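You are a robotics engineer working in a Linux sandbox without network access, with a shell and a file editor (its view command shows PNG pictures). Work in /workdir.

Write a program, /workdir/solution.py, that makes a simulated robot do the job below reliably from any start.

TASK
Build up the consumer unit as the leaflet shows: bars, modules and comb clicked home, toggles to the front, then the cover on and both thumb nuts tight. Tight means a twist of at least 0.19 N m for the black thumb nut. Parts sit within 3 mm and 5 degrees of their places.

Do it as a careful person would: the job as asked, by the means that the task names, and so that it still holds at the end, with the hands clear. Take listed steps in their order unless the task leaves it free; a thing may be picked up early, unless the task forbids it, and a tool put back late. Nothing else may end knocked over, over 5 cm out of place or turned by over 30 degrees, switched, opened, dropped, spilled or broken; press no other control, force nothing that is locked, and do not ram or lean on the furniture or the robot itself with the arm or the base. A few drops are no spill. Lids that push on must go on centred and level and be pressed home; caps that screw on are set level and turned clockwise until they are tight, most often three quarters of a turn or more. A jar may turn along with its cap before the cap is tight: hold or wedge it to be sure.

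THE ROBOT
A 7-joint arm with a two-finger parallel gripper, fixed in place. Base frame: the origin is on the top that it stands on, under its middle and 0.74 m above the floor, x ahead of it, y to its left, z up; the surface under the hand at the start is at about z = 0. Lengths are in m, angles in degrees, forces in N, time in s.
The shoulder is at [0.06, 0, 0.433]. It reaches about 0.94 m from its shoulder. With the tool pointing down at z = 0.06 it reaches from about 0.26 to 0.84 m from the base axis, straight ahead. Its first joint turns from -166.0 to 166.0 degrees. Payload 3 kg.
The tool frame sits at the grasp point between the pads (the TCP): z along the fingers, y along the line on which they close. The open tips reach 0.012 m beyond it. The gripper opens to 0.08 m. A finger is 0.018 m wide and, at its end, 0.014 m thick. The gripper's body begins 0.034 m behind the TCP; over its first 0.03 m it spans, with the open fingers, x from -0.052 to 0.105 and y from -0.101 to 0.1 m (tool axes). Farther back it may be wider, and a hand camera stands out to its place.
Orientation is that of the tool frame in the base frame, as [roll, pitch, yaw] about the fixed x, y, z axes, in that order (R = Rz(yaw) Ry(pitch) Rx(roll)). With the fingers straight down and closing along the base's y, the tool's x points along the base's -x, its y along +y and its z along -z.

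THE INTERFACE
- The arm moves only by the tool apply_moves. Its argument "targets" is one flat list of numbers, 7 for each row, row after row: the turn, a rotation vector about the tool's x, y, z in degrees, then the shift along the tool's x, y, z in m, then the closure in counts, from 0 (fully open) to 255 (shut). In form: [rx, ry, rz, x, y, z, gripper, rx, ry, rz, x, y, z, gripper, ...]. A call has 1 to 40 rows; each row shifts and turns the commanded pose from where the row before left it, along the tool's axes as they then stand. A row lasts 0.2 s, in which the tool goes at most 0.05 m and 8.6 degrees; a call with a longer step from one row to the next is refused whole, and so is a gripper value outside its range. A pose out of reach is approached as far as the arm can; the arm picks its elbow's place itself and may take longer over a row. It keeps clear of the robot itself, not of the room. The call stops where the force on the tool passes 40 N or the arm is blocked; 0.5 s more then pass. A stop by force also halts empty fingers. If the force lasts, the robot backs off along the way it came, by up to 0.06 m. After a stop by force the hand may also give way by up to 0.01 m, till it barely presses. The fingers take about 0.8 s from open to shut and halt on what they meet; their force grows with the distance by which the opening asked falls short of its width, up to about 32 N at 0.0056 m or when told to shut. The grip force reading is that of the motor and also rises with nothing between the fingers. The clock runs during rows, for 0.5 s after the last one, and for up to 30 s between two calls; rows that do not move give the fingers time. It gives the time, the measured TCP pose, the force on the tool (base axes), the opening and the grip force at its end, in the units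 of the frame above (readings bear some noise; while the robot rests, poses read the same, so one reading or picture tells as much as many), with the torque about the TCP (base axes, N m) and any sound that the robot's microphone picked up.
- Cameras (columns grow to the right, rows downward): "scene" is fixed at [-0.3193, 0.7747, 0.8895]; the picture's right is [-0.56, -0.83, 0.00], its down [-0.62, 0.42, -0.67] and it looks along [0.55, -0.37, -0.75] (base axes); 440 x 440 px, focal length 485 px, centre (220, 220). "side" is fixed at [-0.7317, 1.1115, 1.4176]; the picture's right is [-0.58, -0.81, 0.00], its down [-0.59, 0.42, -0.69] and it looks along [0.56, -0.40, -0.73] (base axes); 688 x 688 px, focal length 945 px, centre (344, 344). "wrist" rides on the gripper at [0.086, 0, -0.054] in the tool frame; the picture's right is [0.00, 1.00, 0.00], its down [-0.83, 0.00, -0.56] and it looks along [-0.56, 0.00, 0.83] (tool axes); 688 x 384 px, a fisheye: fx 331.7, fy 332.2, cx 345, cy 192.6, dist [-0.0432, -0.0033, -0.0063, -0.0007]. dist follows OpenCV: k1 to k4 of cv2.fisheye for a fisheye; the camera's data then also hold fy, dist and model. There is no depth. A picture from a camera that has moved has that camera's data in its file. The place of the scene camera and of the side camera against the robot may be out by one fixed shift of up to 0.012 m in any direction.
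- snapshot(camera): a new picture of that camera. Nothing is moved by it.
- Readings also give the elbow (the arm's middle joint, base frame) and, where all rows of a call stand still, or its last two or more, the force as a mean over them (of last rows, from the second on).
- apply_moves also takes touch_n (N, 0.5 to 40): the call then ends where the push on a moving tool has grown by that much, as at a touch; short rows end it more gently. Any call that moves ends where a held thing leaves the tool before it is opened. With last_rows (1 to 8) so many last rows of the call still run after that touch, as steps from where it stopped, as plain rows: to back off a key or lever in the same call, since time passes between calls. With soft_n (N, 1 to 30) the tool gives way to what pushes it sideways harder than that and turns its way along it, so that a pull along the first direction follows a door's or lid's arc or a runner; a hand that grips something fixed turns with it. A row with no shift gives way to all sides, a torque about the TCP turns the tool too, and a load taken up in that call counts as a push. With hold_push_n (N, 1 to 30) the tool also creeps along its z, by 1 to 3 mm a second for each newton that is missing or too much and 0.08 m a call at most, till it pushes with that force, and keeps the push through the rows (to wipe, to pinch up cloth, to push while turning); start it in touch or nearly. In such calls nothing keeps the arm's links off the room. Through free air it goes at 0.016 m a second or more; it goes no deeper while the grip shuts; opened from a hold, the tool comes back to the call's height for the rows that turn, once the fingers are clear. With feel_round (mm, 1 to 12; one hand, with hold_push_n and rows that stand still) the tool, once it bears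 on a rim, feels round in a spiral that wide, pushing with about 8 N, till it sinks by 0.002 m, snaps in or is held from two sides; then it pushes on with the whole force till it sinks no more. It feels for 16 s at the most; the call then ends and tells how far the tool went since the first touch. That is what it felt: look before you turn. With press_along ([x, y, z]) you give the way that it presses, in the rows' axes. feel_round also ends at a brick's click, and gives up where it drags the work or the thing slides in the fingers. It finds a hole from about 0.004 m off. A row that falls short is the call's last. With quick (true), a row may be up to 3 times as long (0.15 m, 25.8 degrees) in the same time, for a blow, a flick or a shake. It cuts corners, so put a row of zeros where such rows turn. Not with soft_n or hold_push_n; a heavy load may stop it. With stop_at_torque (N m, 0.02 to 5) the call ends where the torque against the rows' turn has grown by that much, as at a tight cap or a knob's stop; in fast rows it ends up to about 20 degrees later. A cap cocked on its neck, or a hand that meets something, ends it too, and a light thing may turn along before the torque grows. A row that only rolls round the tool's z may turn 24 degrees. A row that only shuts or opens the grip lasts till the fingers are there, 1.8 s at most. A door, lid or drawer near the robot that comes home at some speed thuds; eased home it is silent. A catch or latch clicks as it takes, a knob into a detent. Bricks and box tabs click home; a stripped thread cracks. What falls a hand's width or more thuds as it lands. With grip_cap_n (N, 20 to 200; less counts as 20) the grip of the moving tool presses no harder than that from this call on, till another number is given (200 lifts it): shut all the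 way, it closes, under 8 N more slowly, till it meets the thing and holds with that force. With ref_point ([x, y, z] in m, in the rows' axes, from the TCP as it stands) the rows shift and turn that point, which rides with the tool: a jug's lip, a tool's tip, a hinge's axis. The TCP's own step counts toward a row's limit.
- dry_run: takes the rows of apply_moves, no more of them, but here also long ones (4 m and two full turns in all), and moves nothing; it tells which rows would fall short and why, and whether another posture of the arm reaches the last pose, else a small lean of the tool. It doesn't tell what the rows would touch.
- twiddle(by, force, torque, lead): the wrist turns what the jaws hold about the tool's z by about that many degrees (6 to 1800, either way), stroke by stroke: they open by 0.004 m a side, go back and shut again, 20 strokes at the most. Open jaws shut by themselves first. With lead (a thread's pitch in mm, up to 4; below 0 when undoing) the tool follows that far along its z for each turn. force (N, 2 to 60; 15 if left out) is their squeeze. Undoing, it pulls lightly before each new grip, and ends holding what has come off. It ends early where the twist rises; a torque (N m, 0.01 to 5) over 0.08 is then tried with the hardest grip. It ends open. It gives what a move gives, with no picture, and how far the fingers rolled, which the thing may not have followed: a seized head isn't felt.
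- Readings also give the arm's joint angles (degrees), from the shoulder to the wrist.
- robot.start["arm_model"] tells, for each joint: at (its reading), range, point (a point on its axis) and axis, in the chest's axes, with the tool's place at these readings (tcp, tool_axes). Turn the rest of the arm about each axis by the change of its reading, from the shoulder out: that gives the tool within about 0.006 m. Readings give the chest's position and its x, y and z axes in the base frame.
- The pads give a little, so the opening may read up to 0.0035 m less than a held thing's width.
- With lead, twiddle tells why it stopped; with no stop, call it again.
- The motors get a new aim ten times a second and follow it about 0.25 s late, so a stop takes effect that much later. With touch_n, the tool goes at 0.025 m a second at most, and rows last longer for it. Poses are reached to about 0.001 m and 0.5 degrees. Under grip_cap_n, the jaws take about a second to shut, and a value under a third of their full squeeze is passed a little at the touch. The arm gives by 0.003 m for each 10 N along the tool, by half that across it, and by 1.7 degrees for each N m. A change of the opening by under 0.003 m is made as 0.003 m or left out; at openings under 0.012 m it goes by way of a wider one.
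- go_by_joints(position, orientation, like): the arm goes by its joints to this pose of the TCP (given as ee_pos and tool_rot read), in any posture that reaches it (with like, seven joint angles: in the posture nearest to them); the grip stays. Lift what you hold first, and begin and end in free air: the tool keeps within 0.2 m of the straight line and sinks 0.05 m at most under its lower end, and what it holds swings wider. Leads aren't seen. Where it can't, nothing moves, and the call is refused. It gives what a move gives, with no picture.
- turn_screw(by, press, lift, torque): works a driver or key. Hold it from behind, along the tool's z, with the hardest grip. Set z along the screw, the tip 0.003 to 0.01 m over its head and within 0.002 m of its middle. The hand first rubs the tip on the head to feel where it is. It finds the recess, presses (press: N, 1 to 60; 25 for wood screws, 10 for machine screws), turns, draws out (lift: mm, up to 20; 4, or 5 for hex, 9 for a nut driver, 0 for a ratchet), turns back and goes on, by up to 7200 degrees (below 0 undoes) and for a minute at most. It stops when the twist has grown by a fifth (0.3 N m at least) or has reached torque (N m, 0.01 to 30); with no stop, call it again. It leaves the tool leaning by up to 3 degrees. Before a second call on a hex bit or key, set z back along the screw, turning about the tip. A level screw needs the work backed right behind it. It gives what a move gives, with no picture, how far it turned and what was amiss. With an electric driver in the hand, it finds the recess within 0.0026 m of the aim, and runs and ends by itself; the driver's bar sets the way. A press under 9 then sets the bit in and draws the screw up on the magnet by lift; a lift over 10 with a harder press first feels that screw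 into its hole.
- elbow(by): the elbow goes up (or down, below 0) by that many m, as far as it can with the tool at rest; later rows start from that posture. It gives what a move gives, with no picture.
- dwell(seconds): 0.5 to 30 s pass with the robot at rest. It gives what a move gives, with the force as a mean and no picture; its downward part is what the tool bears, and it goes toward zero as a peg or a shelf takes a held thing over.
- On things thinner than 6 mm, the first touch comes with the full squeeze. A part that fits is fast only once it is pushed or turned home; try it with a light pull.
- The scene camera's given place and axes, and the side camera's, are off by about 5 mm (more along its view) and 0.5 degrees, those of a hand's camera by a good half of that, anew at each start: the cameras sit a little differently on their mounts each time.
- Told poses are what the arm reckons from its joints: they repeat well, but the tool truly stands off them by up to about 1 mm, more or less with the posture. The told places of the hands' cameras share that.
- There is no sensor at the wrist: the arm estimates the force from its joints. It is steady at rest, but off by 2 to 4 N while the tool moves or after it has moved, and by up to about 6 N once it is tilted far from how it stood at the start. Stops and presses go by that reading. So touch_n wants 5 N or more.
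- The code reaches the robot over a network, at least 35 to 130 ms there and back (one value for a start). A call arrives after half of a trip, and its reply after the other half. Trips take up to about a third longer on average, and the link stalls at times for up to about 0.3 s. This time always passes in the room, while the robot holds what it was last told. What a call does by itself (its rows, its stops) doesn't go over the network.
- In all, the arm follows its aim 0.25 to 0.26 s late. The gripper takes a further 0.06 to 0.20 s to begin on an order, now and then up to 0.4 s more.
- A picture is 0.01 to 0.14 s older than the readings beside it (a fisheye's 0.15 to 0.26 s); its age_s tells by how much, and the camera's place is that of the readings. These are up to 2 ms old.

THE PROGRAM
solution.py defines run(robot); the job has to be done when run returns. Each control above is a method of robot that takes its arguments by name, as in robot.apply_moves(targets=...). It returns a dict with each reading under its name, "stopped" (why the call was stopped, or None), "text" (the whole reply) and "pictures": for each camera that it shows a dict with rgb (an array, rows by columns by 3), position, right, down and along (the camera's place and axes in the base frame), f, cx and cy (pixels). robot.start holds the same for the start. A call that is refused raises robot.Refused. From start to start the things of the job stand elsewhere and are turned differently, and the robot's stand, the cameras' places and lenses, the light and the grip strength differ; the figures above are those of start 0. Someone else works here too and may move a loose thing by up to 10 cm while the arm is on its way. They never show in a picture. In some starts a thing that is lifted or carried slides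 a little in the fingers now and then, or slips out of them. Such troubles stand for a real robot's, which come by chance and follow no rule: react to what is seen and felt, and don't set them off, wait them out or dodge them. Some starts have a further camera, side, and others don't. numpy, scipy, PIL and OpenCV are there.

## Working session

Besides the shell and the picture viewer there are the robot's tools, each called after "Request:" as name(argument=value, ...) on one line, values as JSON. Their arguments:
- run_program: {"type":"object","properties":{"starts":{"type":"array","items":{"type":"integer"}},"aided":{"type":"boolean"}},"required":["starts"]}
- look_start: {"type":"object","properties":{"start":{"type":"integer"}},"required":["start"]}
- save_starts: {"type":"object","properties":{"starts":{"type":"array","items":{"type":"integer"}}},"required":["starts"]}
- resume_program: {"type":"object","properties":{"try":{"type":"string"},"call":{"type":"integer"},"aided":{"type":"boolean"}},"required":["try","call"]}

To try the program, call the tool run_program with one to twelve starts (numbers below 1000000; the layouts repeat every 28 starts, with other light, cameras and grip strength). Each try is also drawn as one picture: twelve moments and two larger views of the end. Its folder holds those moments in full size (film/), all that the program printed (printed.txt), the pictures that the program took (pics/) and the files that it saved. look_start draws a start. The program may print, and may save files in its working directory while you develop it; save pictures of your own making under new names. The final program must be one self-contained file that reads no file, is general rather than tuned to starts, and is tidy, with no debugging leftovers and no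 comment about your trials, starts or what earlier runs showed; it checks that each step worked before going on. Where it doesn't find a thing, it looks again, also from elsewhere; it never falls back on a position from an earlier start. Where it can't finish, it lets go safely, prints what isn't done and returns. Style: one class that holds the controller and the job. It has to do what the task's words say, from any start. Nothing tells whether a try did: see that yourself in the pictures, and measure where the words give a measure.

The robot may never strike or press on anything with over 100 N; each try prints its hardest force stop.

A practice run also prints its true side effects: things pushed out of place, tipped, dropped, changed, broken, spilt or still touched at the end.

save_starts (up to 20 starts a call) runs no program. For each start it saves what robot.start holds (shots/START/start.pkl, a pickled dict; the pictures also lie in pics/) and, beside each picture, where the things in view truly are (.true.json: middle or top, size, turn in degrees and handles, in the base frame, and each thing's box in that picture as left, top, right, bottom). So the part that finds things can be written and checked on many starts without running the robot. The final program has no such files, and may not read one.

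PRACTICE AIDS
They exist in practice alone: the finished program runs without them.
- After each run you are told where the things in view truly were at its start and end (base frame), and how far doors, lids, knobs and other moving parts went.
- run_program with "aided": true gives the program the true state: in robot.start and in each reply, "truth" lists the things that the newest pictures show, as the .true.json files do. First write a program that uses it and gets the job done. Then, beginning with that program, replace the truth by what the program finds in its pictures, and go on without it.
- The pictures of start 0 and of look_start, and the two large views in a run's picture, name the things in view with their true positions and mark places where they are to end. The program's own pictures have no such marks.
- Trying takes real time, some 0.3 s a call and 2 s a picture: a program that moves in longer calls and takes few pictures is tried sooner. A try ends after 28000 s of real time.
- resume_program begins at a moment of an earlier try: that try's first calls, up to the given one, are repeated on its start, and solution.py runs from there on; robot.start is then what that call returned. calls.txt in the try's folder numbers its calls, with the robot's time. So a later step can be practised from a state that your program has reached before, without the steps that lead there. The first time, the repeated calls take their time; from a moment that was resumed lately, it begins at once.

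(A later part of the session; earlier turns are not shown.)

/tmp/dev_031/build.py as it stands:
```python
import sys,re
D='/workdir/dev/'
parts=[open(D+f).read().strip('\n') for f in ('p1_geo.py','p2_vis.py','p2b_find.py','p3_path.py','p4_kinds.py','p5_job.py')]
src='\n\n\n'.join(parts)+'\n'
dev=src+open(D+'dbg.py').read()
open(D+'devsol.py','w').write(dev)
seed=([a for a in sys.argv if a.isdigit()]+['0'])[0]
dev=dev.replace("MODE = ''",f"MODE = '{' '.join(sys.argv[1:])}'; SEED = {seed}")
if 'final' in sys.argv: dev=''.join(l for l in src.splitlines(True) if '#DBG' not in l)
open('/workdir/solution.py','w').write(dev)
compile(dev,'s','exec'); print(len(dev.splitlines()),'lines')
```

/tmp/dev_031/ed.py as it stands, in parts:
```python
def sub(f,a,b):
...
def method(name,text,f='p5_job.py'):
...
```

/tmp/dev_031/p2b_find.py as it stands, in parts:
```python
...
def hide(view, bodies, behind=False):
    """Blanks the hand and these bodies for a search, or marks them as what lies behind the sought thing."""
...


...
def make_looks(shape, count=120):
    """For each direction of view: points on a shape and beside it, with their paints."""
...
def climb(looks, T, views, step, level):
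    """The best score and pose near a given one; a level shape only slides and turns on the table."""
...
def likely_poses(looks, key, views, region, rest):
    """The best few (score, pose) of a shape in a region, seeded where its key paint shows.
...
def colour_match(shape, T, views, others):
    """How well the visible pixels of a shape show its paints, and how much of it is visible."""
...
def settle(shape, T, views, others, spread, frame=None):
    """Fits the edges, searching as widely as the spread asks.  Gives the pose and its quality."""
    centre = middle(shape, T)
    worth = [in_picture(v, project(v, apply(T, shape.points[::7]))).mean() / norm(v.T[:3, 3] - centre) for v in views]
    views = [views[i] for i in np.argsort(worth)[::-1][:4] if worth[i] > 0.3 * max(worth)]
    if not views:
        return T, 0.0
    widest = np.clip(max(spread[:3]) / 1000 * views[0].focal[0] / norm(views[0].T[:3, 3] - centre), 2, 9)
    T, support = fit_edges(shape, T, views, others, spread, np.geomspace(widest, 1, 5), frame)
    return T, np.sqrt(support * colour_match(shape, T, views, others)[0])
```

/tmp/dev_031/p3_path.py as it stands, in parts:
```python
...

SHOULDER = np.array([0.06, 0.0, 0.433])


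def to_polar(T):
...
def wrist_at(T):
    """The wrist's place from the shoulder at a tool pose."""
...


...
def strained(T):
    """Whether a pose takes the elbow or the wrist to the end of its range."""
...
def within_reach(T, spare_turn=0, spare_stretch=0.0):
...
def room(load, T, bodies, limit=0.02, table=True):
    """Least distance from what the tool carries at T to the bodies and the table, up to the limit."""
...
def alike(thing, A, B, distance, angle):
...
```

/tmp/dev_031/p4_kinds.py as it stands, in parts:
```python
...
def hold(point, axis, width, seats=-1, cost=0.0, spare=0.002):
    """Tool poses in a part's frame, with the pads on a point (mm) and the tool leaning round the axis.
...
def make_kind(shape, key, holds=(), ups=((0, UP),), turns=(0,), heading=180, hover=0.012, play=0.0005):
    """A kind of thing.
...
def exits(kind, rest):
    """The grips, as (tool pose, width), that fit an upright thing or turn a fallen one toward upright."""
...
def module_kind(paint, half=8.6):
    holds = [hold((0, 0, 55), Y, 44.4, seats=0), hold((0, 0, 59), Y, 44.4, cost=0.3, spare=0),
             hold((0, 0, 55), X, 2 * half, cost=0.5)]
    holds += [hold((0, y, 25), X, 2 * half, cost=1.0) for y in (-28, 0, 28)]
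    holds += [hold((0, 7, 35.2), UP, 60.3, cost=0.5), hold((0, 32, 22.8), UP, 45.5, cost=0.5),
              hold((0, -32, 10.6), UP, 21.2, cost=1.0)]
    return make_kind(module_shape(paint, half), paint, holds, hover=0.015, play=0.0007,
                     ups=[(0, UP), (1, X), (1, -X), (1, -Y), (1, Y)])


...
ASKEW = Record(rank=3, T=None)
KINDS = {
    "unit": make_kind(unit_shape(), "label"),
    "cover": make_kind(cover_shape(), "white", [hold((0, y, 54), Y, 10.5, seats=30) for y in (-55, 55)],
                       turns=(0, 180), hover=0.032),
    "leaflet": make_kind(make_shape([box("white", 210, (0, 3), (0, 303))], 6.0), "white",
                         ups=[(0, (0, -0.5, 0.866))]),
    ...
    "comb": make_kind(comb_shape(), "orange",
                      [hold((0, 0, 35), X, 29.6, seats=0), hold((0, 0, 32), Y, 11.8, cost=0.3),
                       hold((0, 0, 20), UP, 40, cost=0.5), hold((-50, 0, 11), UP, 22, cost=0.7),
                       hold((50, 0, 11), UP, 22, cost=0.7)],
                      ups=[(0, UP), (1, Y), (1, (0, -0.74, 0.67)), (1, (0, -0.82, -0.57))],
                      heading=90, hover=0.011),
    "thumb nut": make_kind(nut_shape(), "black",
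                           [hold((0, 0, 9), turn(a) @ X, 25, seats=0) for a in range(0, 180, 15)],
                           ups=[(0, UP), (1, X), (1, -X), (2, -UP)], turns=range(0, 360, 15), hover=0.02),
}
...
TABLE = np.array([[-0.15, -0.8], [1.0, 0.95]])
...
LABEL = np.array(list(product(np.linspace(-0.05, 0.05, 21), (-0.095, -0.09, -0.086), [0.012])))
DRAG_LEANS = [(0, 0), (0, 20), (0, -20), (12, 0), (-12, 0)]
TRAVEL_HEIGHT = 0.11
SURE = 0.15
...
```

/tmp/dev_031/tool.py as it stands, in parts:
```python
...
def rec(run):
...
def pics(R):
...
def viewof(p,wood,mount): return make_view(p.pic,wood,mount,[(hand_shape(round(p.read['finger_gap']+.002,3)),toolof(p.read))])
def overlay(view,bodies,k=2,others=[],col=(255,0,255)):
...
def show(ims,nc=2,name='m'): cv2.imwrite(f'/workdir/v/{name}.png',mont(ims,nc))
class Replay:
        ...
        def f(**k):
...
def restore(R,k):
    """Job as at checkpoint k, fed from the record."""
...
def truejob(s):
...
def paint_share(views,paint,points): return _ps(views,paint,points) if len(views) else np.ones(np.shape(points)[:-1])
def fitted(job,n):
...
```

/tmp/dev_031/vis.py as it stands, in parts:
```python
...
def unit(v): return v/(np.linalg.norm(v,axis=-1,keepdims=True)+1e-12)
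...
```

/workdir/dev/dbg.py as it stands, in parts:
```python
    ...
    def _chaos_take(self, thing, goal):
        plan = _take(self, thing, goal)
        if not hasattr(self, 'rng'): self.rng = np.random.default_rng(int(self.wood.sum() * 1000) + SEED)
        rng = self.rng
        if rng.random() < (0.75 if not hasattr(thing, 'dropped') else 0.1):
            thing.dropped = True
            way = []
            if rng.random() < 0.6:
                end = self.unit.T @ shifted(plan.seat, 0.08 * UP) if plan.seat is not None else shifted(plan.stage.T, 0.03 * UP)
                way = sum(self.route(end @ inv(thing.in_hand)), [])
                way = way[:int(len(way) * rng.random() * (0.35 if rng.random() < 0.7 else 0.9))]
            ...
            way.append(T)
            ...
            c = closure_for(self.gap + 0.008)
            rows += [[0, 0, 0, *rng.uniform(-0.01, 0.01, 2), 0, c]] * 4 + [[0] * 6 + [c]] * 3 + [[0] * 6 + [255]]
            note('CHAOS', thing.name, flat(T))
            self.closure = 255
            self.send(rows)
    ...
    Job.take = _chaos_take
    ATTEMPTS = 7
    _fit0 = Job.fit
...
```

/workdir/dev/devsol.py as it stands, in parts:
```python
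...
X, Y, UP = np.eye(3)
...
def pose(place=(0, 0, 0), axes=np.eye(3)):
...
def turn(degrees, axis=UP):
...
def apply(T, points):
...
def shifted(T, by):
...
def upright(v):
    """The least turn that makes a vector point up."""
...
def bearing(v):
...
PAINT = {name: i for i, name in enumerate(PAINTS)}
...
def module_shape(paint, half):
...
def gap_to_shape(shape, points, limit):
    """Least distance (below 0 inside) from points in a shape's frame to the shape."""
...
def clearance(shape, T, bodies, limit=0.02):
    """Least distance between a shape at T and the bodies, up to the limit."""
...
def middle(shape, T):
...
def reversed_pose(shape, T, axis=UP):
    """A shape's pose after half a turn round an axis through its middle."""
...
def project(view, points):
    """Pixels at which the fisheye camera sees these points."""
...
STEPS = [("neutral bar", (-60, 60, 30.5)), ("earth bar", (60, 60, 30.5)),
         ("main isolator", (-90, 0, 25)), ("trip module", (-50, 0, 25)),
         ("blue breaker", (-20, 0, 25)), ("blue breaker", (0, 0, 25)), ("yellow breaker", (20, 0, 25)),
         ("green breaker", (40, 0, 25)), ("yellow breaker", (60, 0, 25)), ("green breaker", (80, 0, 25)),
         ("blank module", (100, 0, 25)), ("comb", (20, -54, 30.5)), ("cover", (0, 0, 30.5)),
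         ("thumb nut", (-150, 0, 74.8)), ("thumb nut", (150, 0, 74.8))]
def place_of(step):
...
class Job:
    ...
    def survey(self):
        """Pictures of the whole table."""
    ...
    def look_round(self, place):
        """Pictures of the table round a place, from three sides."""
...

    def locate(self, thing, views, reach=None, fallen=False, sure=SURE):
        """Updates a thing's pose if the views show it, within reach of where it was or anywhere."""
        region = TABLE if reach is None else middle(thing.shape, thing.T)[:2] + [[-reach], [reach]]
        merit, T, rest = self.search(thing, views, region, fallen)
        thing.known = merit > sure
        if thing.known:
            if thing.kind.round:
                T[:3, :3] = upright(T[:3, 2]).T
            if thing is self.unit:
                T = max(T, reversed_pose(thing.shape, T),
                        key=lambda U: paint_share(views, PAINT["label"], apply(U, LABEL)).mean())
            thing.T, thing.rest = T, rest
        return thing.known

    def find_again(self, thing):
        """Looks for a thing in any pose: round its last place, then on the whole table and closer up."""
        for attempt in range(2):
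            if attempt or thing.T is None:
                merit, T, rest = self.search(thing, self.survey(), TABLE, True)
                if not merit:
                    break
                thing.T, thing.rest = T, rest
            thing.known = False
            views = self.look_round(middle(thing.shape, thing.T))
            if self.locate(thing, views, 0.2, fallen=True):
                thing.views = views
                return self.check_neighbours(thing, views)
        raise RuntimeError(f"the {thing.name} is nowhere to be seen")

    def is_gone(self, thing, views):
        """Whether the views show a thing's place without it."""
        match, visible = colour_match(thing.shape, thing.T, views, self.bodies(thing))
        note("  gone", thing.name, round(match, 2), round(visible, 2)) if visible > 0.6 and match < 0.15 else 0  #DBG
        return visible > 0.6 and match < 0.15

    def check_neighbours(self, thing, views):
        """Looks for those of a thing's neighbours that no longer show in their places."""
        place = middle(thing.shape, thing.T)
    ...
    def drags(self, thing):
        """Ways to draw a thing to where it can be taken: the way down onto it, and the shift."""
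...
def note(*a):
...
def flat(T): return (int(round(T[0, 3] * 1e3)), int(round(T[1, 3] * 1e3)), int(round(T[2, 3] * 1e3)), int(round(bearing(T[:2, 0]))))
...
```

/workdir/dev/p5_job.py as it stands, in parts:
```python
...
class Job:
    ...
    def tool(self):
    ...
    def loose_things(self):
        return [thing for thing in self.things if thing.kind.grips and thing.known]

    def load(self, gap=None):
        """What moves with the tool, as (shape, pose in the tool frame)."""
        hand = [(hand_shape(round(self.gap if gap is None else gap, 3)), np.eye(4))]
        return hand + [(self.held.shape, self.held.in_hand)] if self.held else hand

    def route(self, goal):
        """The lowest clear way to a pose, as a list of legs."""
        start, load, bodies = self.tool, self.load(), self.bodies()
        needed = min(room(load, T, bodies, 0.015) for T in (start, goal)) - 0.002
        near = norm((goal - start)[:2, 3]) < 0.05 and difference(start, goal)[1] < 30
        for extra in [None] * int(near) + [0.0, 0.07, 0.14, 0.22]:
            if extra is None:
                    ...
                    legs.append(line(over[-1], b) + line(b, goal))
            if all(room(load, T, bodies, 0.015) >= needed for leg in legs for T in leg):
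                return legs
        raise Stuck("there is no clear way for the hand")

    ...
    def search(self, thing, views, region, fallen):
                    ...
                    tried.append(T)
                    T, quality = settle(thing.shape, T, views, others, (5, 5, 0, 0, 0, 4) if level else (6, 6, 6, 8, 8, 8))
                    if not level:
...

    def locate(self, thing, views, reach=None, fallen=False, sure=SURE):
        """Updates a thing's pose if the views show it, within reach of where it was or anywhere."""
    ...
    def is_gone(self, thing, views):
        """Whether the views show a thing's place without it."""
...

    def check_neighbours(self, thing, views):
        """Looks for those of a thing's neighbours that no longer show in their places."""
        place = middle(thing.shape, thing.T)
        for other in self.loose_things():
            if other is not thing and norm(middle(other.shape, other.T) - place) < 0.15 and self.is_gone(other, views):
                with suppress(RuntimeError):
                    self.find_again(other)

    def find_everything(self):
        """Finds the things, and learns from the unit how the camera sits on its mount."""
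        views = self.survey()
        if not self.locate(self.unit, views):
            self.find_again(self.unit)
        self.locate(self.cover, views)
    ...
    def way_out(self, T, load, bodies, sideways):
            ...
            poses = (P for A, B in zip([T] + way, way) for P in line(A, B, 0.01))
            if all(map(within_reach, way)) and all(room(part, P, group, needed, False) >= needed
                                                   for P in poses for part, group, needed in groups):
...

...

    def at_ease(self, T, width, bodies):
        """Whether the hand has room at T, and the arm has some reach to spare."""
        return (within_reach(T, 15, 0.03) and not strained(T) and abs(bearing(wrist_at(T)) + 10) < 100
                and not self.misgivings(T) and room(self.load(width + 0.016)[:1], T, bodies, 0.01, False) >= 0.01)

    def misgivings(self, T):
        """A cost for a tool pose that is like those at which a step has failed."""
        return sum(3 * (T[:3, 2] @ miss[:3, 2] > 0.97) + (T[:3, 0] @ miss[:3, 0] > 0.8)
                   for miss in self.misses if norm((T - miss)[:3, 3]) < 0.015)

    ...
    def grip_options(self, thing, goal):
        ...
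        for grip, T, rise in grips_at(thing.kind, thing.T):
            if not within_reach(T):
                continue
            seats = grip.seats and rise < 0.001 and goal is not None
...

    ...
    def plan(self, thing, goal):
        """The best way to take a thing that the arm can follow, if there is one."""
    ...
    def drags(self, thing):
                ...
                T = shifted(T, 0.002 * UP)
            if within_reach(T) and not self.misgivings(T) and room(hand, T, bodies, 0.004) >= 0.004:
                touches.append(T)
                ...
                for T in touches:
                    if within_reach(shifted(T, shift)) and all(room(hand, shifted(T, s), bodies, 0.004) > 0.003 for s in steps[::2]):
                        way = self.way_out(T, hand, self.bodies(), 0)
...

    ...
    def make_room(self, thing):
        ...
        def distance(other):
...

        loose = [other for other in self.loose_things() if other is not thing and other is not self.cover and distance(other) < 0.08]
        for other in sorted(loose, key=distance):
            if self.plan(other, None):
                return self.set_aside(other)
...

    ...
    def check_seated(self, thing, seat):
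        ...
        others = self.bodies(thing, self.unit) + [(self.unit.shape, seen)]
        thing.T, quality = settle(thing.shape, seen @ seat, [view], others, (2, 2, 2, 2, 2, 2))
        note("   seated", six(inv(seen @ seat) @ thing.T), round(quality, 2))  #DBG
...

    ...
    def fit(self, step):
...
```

```bash
cd /workdir && cat > /tmp/e.py <<'E'
exec(open('/workdir/dev/ed.py').read())
sub('p4_kinds.py','(1, (0, -0.82, -0.57))','(2, (0, -0.82, -0.57))')
sub('p4_kinds.py','(1, -Y), (1, Y)])','(1, -Y), (2, (0, 0.92, -0.39))])')
sub('p4_kinds.py','''[hold((0, 0, 9), turn(a) @ X, 25, seats=0) for a in range(0, 180, 15)],''',
'''[hold((0, 0, 9), turn(a) @ X, 25, seats=0) for a in range(0, 180, 15)]
                           + [hold((0, 0, 8), UP, 16, cost=1.0, spare=0)],''')
sub('p4_kinds.py','DRAG_LEANS = [(0, 0), (0, 20), (0, -20), (12, 0), (-12, 0)]','DRAG_LEANS = [(0, 0), (0, 15), (0, -15), (12, 0), (-12, 0), (0, 30), (0, -30)]')
sub('p5_job.py','''    def route(self, goal):
''','''    def wrist_room(self, T):
        """How far the wrist stays from the leaflet, the one thing that stands as high, at a tool pose."""
        if not self.leaflet.known:
            return 1.0
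        wrist = apply(inv(self.leaflet.T), [SHOULDER + wrist_at(T)])
        return gap_to_shape(self.leaflet.shape, wrist, 1.0) - WRIST_RADIUS

    def reaches(self, T):
        return within_reach(T) and self.wrist_room(T) > 0

    def route(self, goal):
''')
sub('p3_path.py','''SHOULDER = np.array([0.06, 0.0, 0.433])
''','''SHOULDER = np.array([0.06, 0.0, 0.433])
WRIST_RADIUS = 0.14
''')
sub('p5_job.py','''        near = norm((goal - start)[:2, 3]) < 0.05''','''        at_wrist = min(0, self.wrist_room(start), self.wrist_room(goal)) - 0.01
        near = norm((goal - start)[:2, 3]) < 0.05''')
sub('p5_job.py','''            if all(room(load, T, bodies, 0.015) >= needed for leg in legs for T in leg):
''','''            if all(room(load, T, bodies, 0.015) >= needed and self.wrist_room(T) >= at_wrist
                   for leg in legs for T in leg):
''')
sub('p5_job.py','all(map(within_reach, way))','all(map(self.reaches, way))')
sub('p5_job.py','''            if not within_reach(T):
                continue''','''            if not self.reaches(T):
                continue''')
sub('p5_job.py','if within_reach(T) and not self.misgivings(T) and room','if self.reaches(T) and not self.misgivings(T) and room')
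sub('p5_job.py','if within_reach(shifted(T, shift)) and','if self.reaches(shifted(T, shift)) and')
method('at_ease','''
    def at_ease(self, T, width, bodies):
        """Whether the hand has room at T and over it, and the arm has some reach to spare."""
        hand = self.load(width + 0.016)[:1]
        return (within_reach(T, 15, 0.03) and not strained(T) and abs(bearing(wrist_at(T)) + 10) < 100
                and not self.misgivings(T)
                and all(self.wrist_room(P) > 0.03 and room(hand, P, bodies, 0.01, False) >= 0.01
                        for P in (T, shifted(T, 0.1 * UP))))
''')
sub('p2b_find.py','''Gives the pose and its quality."""''','''Gives the pose, its quality and its visible share."""''')
sub('p2b_find.py','''        return T, 0.0
    widest''','''        return T, 0.0, 0.0
    widest''')
sub('p2b_find.py','''    return T, np.sqrt(support * colour_match(shape, T, views, others)[0])
''','''    match, visible = colour_match(shape, T, views, others)
    return T, np.sqrt(support * match), visible
''')
method('search','''
    def candidates(self, thing, views, region, rest, starts):
        """Poses of a thing in a rest that suit the colours, as (score, pose, rest)."""
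        key = thing.name, len(thing.shape.paint)
        if key not in self.looks:
            self.looks[key] = make_looks(thing.shape)
        looks, level = self.looks[key], rest is not ASKEW
        poses = likely_poses(looks, thing.kind.key, views, region, rest.T)
        if thing.T is not None and rest is thing.rest:
            starts = starts + [thing.T]
        for _, T in poses[:1]:
            axes = T[:3, :3].T if not level else [UP] * (len(thing.kind.turns) == 1)
            starts = starts + [reversed_pose(thing.shape, T, axis) for axis in axes]
        poses += [climb(looks, T, views, 0.003, level) for T in starts]
        return [(score, T, rest) for score, T in poses]

    def credit(self, thing, T, level):
        """How credible a fallen thing's pose is (0 to 1): it is neither sunk into anything nor afloat."""
        bodies = self.bodies(thing, *self.loose_things() * level)
        gap = room([(thing.shape, np.eye(4))], T, bodies)
        return (1.0 if level else 0.9) / (1 + (gap / (0.008 if gap > 0 else 0.003)) ** 2)

    def search(self, thing, views, region, fallen):
        """The best match for a thing in a region, as (merit, pose, rest)."""
        others, fits = self.bodies(thing), [(0, None, None)]
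        for rests in [thing.kind.rests, [ASKEW]][:1 + bool(thing.kind.grips)] if fallen else [[thing.rest]]:
            level, tried = rests[0] is not ASKEW, []
            starts, spread = ([], (5, 5, 0, 0, 0, 4)) if level else ([T for _, T, _ in fits[1:]], (6, 6, 6, 8, 8, 8))
            for view in views:
                hide(view, others, not level)
            found = [one for rest in rests for one in self.candidates(thing, views, region, rest, starts)]
            found.sort(key=lambda one: -one[0])
            for score, T, rest in found:
                if score > 0.6 * found[0][0] and not any(alike(thing, T, other, 0.004, 8) for other in tried):
                    tried.append(T)
                    T, quality, visible = settle(thing.shape, T, views, others, spread)
                    if fallen and thing.kind.grips:
                        quality *= self.credit(thing, T, level) * min(1, 2 * visible)
                    fits.append((quality * np.sqrt(score), T, rest))
        note("  search", thing.name, [(round(float(f[0]), 2), flat(f[1]), round(np.degrees(np.arccos(min(1, f[1][2, 2])))), f[2].rank) for f in sorted(fits[1:], key=lambda f: -f[0])[:3]])  #DBG
        return max(fits, key=lambda fit: fit[0])
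''')
s=open('/workdir/dev/p5_job.py').read()
s=s.replace("            T, quality = settle(","            T, quality, _ = settle(").replace("thing.T, quality = settle(","thing.T, quality, _ = settle(")
open('/workdir/dev/p5_job.py','w').write(s)
E
python3 /tmp/e.py; python3 dev/build.py; grep -n "settle(" dev/p*.py | cut -c1-120
cat > dev/re.py.tmp <<'E'
E
rm dev/re.py.tmp
cat > dev/refind.py <<'E'
# offline: redo the three-view searches of a recording.  args: RUN:lastpic:name ...
exec(open('/workdir/dev/tool.py').read())
last=None
for a in sys.argv[1:]:
    run,p,name=a.split(':'); p=int(p)
    if run!=last: R=rec(run); P=pics(R); last=run
    k=max(i for i,s in enumerate(R['states']) if s['call']<P[p].call); job=restore(R,k)
    views=[viewof(q,job.wood,job.mount) for q in P[p-2:p+1]]
    th=sorted([t for t in job.things if t.name.startswith(name)],key=lambda t:t.known)[0]
    print(a,flat(th.T),end=' '); t0=time.time(); job.locate(th,views,0.2,fallen=True)
E
python3 dev/refind.py 032_start11:118:blank 032_start11:41:main 032_start20:105:yellow 032_start20:20:neutral 032_start20:169:thumb 032_start26:96:blue 032_start26:34:neutral 032_start26:212:thumb 032_start27:190:thumb 032_start45:20:neutral
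cat > /tmp/a.py <<'E'
exec(open('/workdir/dev/tool.py').read())
for n,k in KINDS.items():
    if k.grips: print(n,[(r.rank,len(exits(k,r)),min([round(np.degrees(np.arccos(min(1,-T[2,2])))) for T,w in exits(k,r)],default=None)) for r in k.rests])
E
python3 /tmp/a.py
```

```text
1815 lines
dev/p2b_find.py:225:def settle(shape, T, views, others, spread, frame=None):
dev/p5_job.py:231:                    T, quality, visible = settle(thing.shape, T, views, others, spread)
dev/p5_job.py:512:            T, quality, _ = settle(thing.shape, tool @ start @ thing.in_hand, [view], bodies, (4, 0.5,
dev/p5_job.py:631:            T, quality, _ = settle(unit.shape, unit.T, [view], others, (3, 3, 0, 0, 0, 1))
dev/p5_job.py:749:        thing.T, quality, _ = settle(thing.shape, seen @ seat, [view], others, (2, 2, 2, 2, 2, 2))
032_start11:118:blank (396, -128, 110, -135)   search blank module [(0.1, (348, -145, 68, 155), 127, 3), (0.1, (320, -92, 17, -43), 70, 3), (0.07, (427, -185, 52, 69), 112, 3)]
032_start11:41:main (732, 69, 106, -174)   search main isolator [(0.54, (686, 51, 46, 178), 113, 2), (0.5, (686, 51, 46, 178), 113, 2), (0.48, (686, 51, 46, 179), 113, 2)]
032_start20:105:yellow (297, 566, 113, -89)   search yellow breaker [(0.21, (162, 638, 46, 68), 113, 2), (0.14, (221, 614, 46, -110), 113, 2), (0.14, (176, 653, 46, 42), 113, 2)]
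032_start20:20:neutral (131, 462, 103, 66)   search neutral bar [(0.32, (132, 414, 0, 37), 0, 0), (0.28, (132, 414, 1, -143), 0, 3), (0.22, (131, 412, 2, 38), 4, 3)]
032_start20:169:thumb (374, 50, 113, 0)   search thumb nut [(0.36, (363, 66, 13, 46), 90, 1), (0.35, (360, 69, 13, 176), 90, 1), (0.33, (374, 81, 13, -28), 90, 1)]
032_start26:96:blue (229, 607, 109, -105)   search blue breaker [(0.57, (214, 574, 46, -165), 113, 2), (0.53, (214, 574, 46, -165), 113, 2), (0.23, (214, 574, 45, -165), 112, 3)]
032_start26:34:neutral (611, -40, 0, 137)   search neutral bar [(0.23, (610, -41, 0, 137), 0, 0), (0.15, (573, -6, 0, -43), 0, 0), (0.13, (609, -40, 7, 137), 90, 2)]
032_start26:212:thumb (350, 449, 249, 31)   search thumb nut [(0.09, (290, 473, 16, -103), 180, 2), (0.08, (376, 318, 86, 108), 84, 3), (0.08, (383, 311, 103, -138), 121, 3)]
032_start27:190:thumb (278, 111, 128, -1)   search thumb nut [(0.25, (182, -27, 13, 114), 90, 1), (0.23, (188, -11, 13, -169), 90, 1), (0.23, (180, -18, 13, -159), 90, 1)]
032_start45:20:neutral (466, -157, 102, -168)   search neutral bar [(0.3, (458, -190, 0, 160), 0, 0), (0.28, (458, -190, 0, 160), 0, 0), (0.17, (458, -190, -2, 160), 1, 3)]
cover [(0, 52, 0)]
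main isolator [(0, 2, 0), (1, 8, 25), (1, 8, 25), (1, 25, 25), (2, 28, 45)]
blue breaker [(0, 2, 0), (1, 8, 25), (1, 8, 25), (1, 25, 25), (2, 4, 58)]
yellow breaker [(0, 2, 0), (1, 8, 25), (1, 8, 25), (1, 25, 25), (2, 4, 58)]
green breaker [(0, 2, 0), (1, 8, 25), (1, 8, 25), (1, 25, 25), (2, 4, 58)]
trip module [(0, 2, 0), (1, 8, 25), (1, 8, 25), (1, 25, 25), (2, 28, 45)]
blank module [(0, 2, 0), (1, 8, 25), (1, 8, 25), (1, 25, 25), (2, 4, 58)]
neutral bar [(0, 2, 0), (1, 25, 30), (1, 25, 30), (2, 22, 25), (2, 22, 25)]
earth bar [(0, 2, 0), (1, 25, 30), (1, 25, 30), (2, 22, 25), (2, 22, 25)]
comb [(0, 2, 0), (1, 3, 25), (1, 26, 2), (2, 0, None)]
thumb nut [(0, 24, 0), (1, 13, 30), (1, 13, 30), (2, 96, 25)]
```

```bash
cd /workdir && cat > /tmp/e.py <<'E'
exec(open('/workdir/dev/ed.py').read())
sub('p4_kinds.py','''hold((0, 0, 32), Y, 11.8, cost=0.3),
                       hold((0, 0, 20), UP, 40, cost=0.5), hold((-50, 0, 11), UP, 22, cost=0.7),
                       hold((50, 0, 11), UP, 22, cost=0.7)],''','''hold((0, 0, 39), X, 29.6, cost=0.7, spare=-0.002),
                       hold((0, 0, 32), Y, 11.8, cost=0.3), hold((0, 0, 20), UP, 40, cost=0.5),
                       hold((-50, 0, 11), UP, 22, cost=0.7), hold((50, 0, 11), UP, 22, cost=0.7)],''')
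method('locate','''
    def locate(self, thing, views, reach=None, fallen=False, sure=SURE):
        """Updates a thing's pose, within reach of where it was or anywhere.  Gives the merit, 0 if it does not show."""
        region = TABLE if reach is None else middle(thing.shape, thing.T)[:2] + [[-reach], [reach]]
        merit, T, rest = self.search(thing, views, region, fallen)
        thing.known = merit > sure
        if not thing.known:
            return 0
        if thing.kind.round:
            T[:3, :3] = upright(T[:3, 2]).T
        if thing is self.unit:
            T = max(T, reversed_pose(thing.shape, T),
                    key=lambda U: paint_share(views, PAINT["label"], apply(U, LABEL)).mean())
        thing.T, thing.rest = T, rest
        return merit
''')
method('find_again','''
    def find_again(self, thing):
        """Looks for a thing in any pose: round its last place, and if in doubt on the whole table."""
        sightings = []
        for everywhere in (thing.T is None, True):
            if everywhere:
                merit, T, rest = self.search(thing, self.survey(), TABLE, True)
                if not merit:
                    break
                thing.T, thing.rest = T, rest
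            thing.known = False
            views = self.look_round(middle(thing.shape, thing.T))
            merit = self.locate(thing, views, 0.2, fallen=True)
            if merit:
                sightings.append((merit, thing.T, thing.rest, views))
            if merit > 2 * SURE:
                break
        thing.known = bool(sightings)
        if not thing.known:
            raise RuntimeError(f"the {thing.name} is nowhere to be seen")
        _, thing.T, thing.rest, thing.views = max(sightings, key=lambda sighting: sighting[0])
        self.check_neighbours(thing, thing.views)
''')
E
python3 /tmp/e.py; python3 dev/build.py; cat > /tmp/a.py <<'E'
exec(open('/workdir/dev/tool.py').read())
k=KINDS['comb']; print([(r.rank,len(exits(k,r)),min([round(np.degrees(np.arccos(min(1,-T[2,2])))) for T,w in exits(k,r)],default=None)) for r in k.rests])
R=rec('032_start20'); P=pics(R); p=105
k=max(i for i,s in enumerate(R['states']) if s['call']<P[p].call); job=restore(R,k)
views=[viewof(q,job.wood,job.mount) for q in P[p-2:p+1]]
th=sorted([t for t in job.things if t.name.startswith('yellow')],key=lambda t:t.known)[0]
job.locate(th,views,.2,True); ims=[]
for b in ([(th.shape,th.T)],job.bodies(th)):
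  for v in views:
    u,w=(project(v,middle(th.shape,th.T))*3).astype(int)
    ims.append(overlay(v,b,3)[max(0,w-180):w+180,u-200:u+200])
show(ims,3)
E
python3 /tmp/a.py
```

```text
1823 lines
[(0, 2, 0), (1, 5, 25), (1, 52, 2), (2, 6, 15)]
  search yellow breaker [(0.21, (162, 638, 46, 68), 113, 2), (0.14, (221, 614, 46, -110), 113, 2), (0.14, (176, 653, 46, 42), 113, 2)]
```

View /workdir/v/m.png

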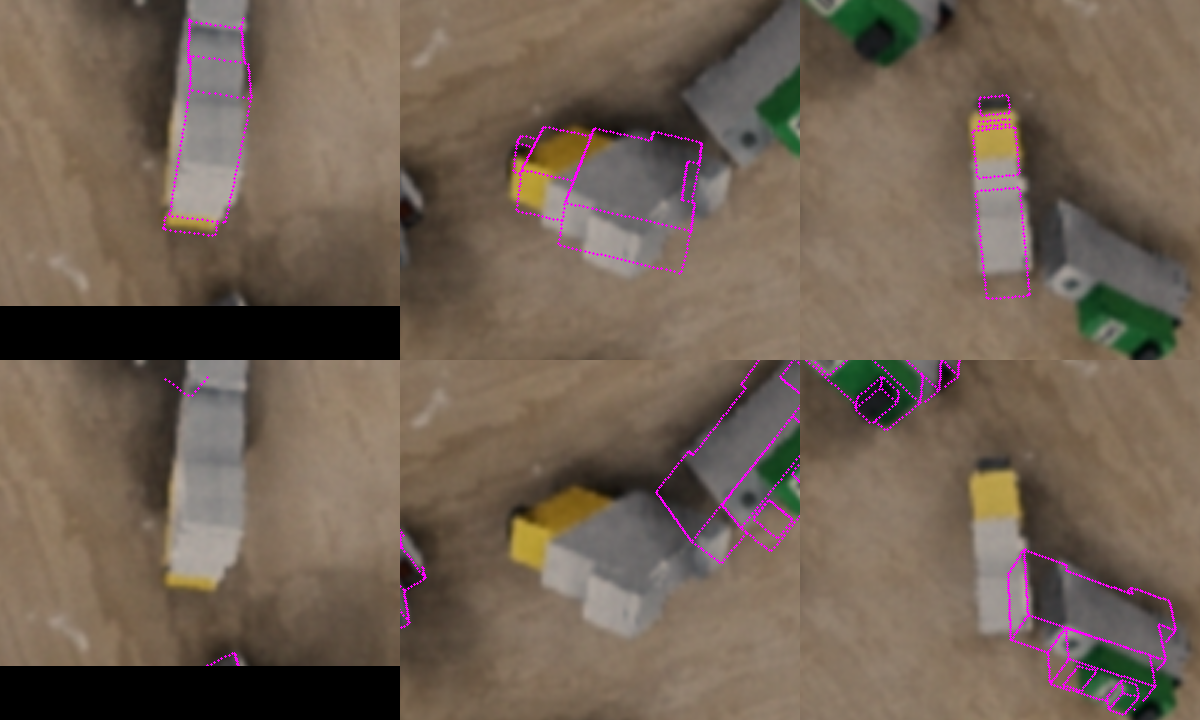

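```bash
cd /workdir && cat > /tmp/e.py <<'E'
exec(open('/workdir/dev/ed.py').read())
sub('p4_kinds.py','''    return make_kind(module_shape(paint, half), paint, holds, hover=0.015, play=0.0007,
                     ups=[(0, UP), (1, X), (1, -X), (1, -Y), (2, (0, 0.92, -0.39))])''',
'''    ups = [(0, UP), (1, X), (1, -X), (1, -Y), (2, (0, 0.92, -0.39)), (2, (0, -0.73, -0.69)),
           (2, -UP if paint == "grey" else (0, -0.27, -0.96))]
    return make_kind(module_shape(paint, half), paint, holds, ups, hover=0.015, play=0.0007)''')
method('credit','''
    def credit(self, thing, T):
        """How credible a fallen thing's pose is (0 to 1): it is not afloat, nor sunk into anything heavy."""
        alone = [(thing.shape, np.eye(4))]
        afloat = max(0, room(alone, T, self.bodies(thing)))
        sunk = min(0, room(alone, T, self.bodies(thing, *self.small_parts())))
        return 1 / (1 + (afloat / 0.008) ** 2 + (sunk / 0.003) ** 2)
''')
sub('p5_job.py','quality *= self.credit(thing, T, level) * min(1, 2 * visible)','quality *= self.credit(thing, T) * min(1, 2 * visible) * (1 if level else 0.9)')
sub('p5_job.py','''        return [thing for thing in self.things if thing.kind.grips and thing.known]
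''','''        return [thing for thing in self.things if thing.kind.grips and thing.known]

    def small_parts(self):
        return [thing for thing in self.loose_things() if thing is not self.cover]
''')
sub('p5_job.py','''        loose = [other for other in self.loose_things() if other is not thing and other is not self.cover and distance(other) < 0.08]
        for other in sorted(loose, key=distance):
            if self.plan(other, None):''','''        for other in sorted(self.small_parts(), key=distance):
            if other is not thing and distance(other) < 0.08 and self.plan(other, None):''')
sub('p5_job.py','''        thing.known = merit > sure
        if not thing.known:
            return 0''','''        if merit < sure:
            return 0''')
sub('p5_job.py','''        thing.T, thing.rest = T, rest
        return merit''','''        thing.T, thing.rest, thing.known = T, rest, True
        return merit''')
method('check_neighbours','''
    def check_neighbours(self, thing, views):
        """Follows a thing's neighbours where they were nudged, and looks for those that are gone."""
        place = middle(thing.shape, thing.T)
        for other in self.loose_things():
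            if other is thing or norm(middle(other.shape, other.T) - place) > 0.15:
                continue
            if self.is_gone(other, views):
                with suppress(RuntimeError):
                    self.find_again(other)
            elif len(views) > 1 and other.rest is not ASKEW:
                self.locate(other, views, 0.05, sure=2 * SURE)
''')
E
python3 /tmp/e.py; python3 dev/build.py; python3 dev/refind.py 032_start11:118:blank 032_start20:105:yellow 032_start11:74:blue 032_start11:189:thumb 032_start26:59:main; (python3 dev/fall.py 5 27 > /tmp/c1.txt & python3 dev/fall.py 6 27 > /tmp/c2.txt; wait); cat /tmp/c1.txt /tmp/c2.txt | grep -v ">0 seat\|r0 seat"; cat /tmp/c1.txt /tmp/c2.txt | grep "drag"
```

```text
1830 lines
032_start11:118:blank (396, -128, 110, -135)   search blank module [(0.2, (396, -116, 99, -104), 17, 3), (0.1, (348, -145, 68, 155), 127, 3), (0.1, (320, -92, 17, -43), 70, 3)]
032_start20:105:yellow (297, 566, 113, -89)   search yellow breaker [(0.47, (168, 634, 61, -112), 133, 2), (0.4, (168, 635, 61, -112), 133, 2), (0.35, (168, 634, 60, -111), 135, 3)]
032_start11:74:blue (586, 85, 111, -136)   search blue breaker [(0.51, (591, 153, 7, -135), 65, 3), (0.5, (590, 153, 7, -135), 65, 3), (0.49, (591, 153, 7, -135), 65, 3)]
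032_start11:189:thumb (470, -35, 108, 0)   search thumb nut [(0.45, (497, -67, 94, -50), 124, 3), (0.44, (497, -67, 95, -104), 127, 3), (0.4, (497, -67, 95, 113), 125, 3)]
032_start26:59:main (402, 565, 104, -76)   search main isolator [(0.5, (340, 531, 23, -91), 85, 3), (0.49, (340, 531, 23, -91), 85, 3), (0.46, (340, 531, 23, -90), 85, 3)]
4 comb [185. 185.] r1 drag150 seat 2s/1
16 comb [112. 115.] r1 BLOCKED 2s/1
8 comb [246.  68.] r2 >2 >1 seat 1s/0
4 comb [185. 185.] r1 drag150 seat 2s/1
20 main isolator [364. 522.] r1 drag60 >1 >0 seat 4s/1
14 thumb nut [225. -72.] r1 drag150 >1 >0 seat 5s/3
```

```bash
cd /workdir && cat > dev/nutmap.py <<'E'
exec(open('/workdir/dev/tool.py').read())
note=lambda *a:None
s=int(sys.argv[1]); k=int(sys.argv[2]); job=fitted(truejob(s),k); name=STEPS[k][0]; goal=place_of(STEPS[k]); th=next(t for t in job.things if t.name==name)
print('leaflet at',(inv(job.unit.T)@job.leaflet.T)[:2,3])
for y in eval(sys.argv[3]):
    row=[]
    for x in eval(sys.argv[4]):
        c=''
        for ri,a in eval(sys.argv[5]):
            th.rest=th.kind.rests[ri]; th.T=job.unit.T@pose([x/1e3,y/1e3,0.012*(abs(y)<100 and abs(x)<185)],turn(a))@th.rest.T
            if clearance(th.shape,th.T,job.bodies(th))<-.001: c+=' '; continue
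            p=job.plan(th,goal)
            c+='.' if p else 'd' if next(job.drags(th),None) else 'X'
        row.append(c)
    print(f'{y:5}',' | '.join(row),flush=True)
E
A="(-140,-115,-94,94,115,130,145)"; B="(-160,-60,60,160)"; C="((0,0),(1,0),(1,45),(1,90),(3,0))"
time (python3 dev/nutmap.py 26 14 $A $B $C > /tmp/c1.txt & python3 dev/nutmap.py 22 14 $A $B $C > /tmp/c2.txt; wait); paste /tmp/c1.txt /tmp/c2.txt
python3 - <<'E'
import glob,re,numpy as np
out=[]
for d in sorted(glob.glob('/workdir/runs/03[01]_*')):
    t=open(d+'/notes.txt').read()
    u=eval(re.search(r'unit (\(.*?\))',t[t.index('mount'):])[1]); l=eval(re.findall(r'search leaflet \[\(.*?, (\(.*?\))',t)[-1])
    a=np.radians(u[3]); dx,dy=l[0]-u[0],l[1]-u[1]; out.append((round(dx*np.cos(a)+dy*np.sin(a)),round(-dx*np.sin(a)+dy*np.cos(a)),(l[3]-u[3]+180)%360-180))
print(out)
E
```

```text
Still running in the background as job /tmp/bash_jobs.1000/87254a8a7f14 (pid 3699).
```

```bash
paste /tmp/c1.txt /tmp/c2.txt
```

```text
leaflet at [0.   0.16]	leaflet at [0.   0.16]
 -140 ..... | ..... | ..d.. | XXXXX	 -140 ..... | ..... | ..... | .....
 -115 ..... | ..... | ..d.. | XXX.X	 -115 ..... | ..... | ..d.. | dddd.
  -94 ..X.. | ..X.. | ..X.. | XXXXX	  -94 ..X.. | ..X.. | ..X.. | XXXXX
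   94 ..X.. | ..X.. | ..X.. | ..X..	   94 ..X.. | ..X.. | ..X.. | ..X..
  115 ..d.. | ..X.. | ..d.. | ..d..	  115 ..d.. | ..d.. | ..d.. | ..d..
```

```bash
cat /tmp/bash_jobs.1000/87254a8a7f14/stdout | tail -4
```

```text
  115 ..d.. | ..X.. | ..d.. | ..d..	  115 ..d.. | ..d.. | ..d.. | ..d..
  130 d.d.d | X.X.X | X.X.X | d.d.d	  130 X.d.X | X.X.X | X.X.X | X.d.X
  145 XdddX | XdddX | XdddX | XdddX	  145 XXXXX | XXXXX | XXXXX | XXXXX
[(-41, 156, 3), (-10, 174, -3), (-73, 175, 7), (-2, 178, -14), (32, 181, -3), (-44, 167, 0), (-48, 156, 0), (-102, 146, 5), (8, 162, -12), (-37, 164, -10), (10, 212, 3)]
```

```bash
cd /workdir && cat > /tmp/e.py <<'E'
exec(open('/workdir/dev/ed.py').read())
sub('p5_job.py','[0.0, 0.07, 0.14, 0.22]','[0.0, 0.025, 0.07, 0.14, 0.22]')
sub('dbg.py',"+ [[0] * 6 + [255]]\n","+ [[0] * 6 + [255]] * 5\n")
sub('dbg.py',"ATTEMPTS = 7","ATTEMPTS = 9")
E
python3 /tmp/e.py; python3 dev/build.py; (python3 dev/cover.py "range(0,14)" > /tmp/c1.txt 2>&1 &  python3 dev/cover.py "range(14,28)" > /tmp/c2.txt 2>&1; wait); cat /tmp/c1.txt /tmp/c2.txt | grep -c . ; grep -h "BLOCK\|cover\|Error\| c[0-9]" /tmp/c1.txt /tmp/c2.txt; python3 dev/build.py chaos 2
```

```text
1830 lines
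28
11 14s/3 ['comb>(365, 205)', 'thumb nut>(50, -400)', 'thumb nut c9.0']
1830 lines
```

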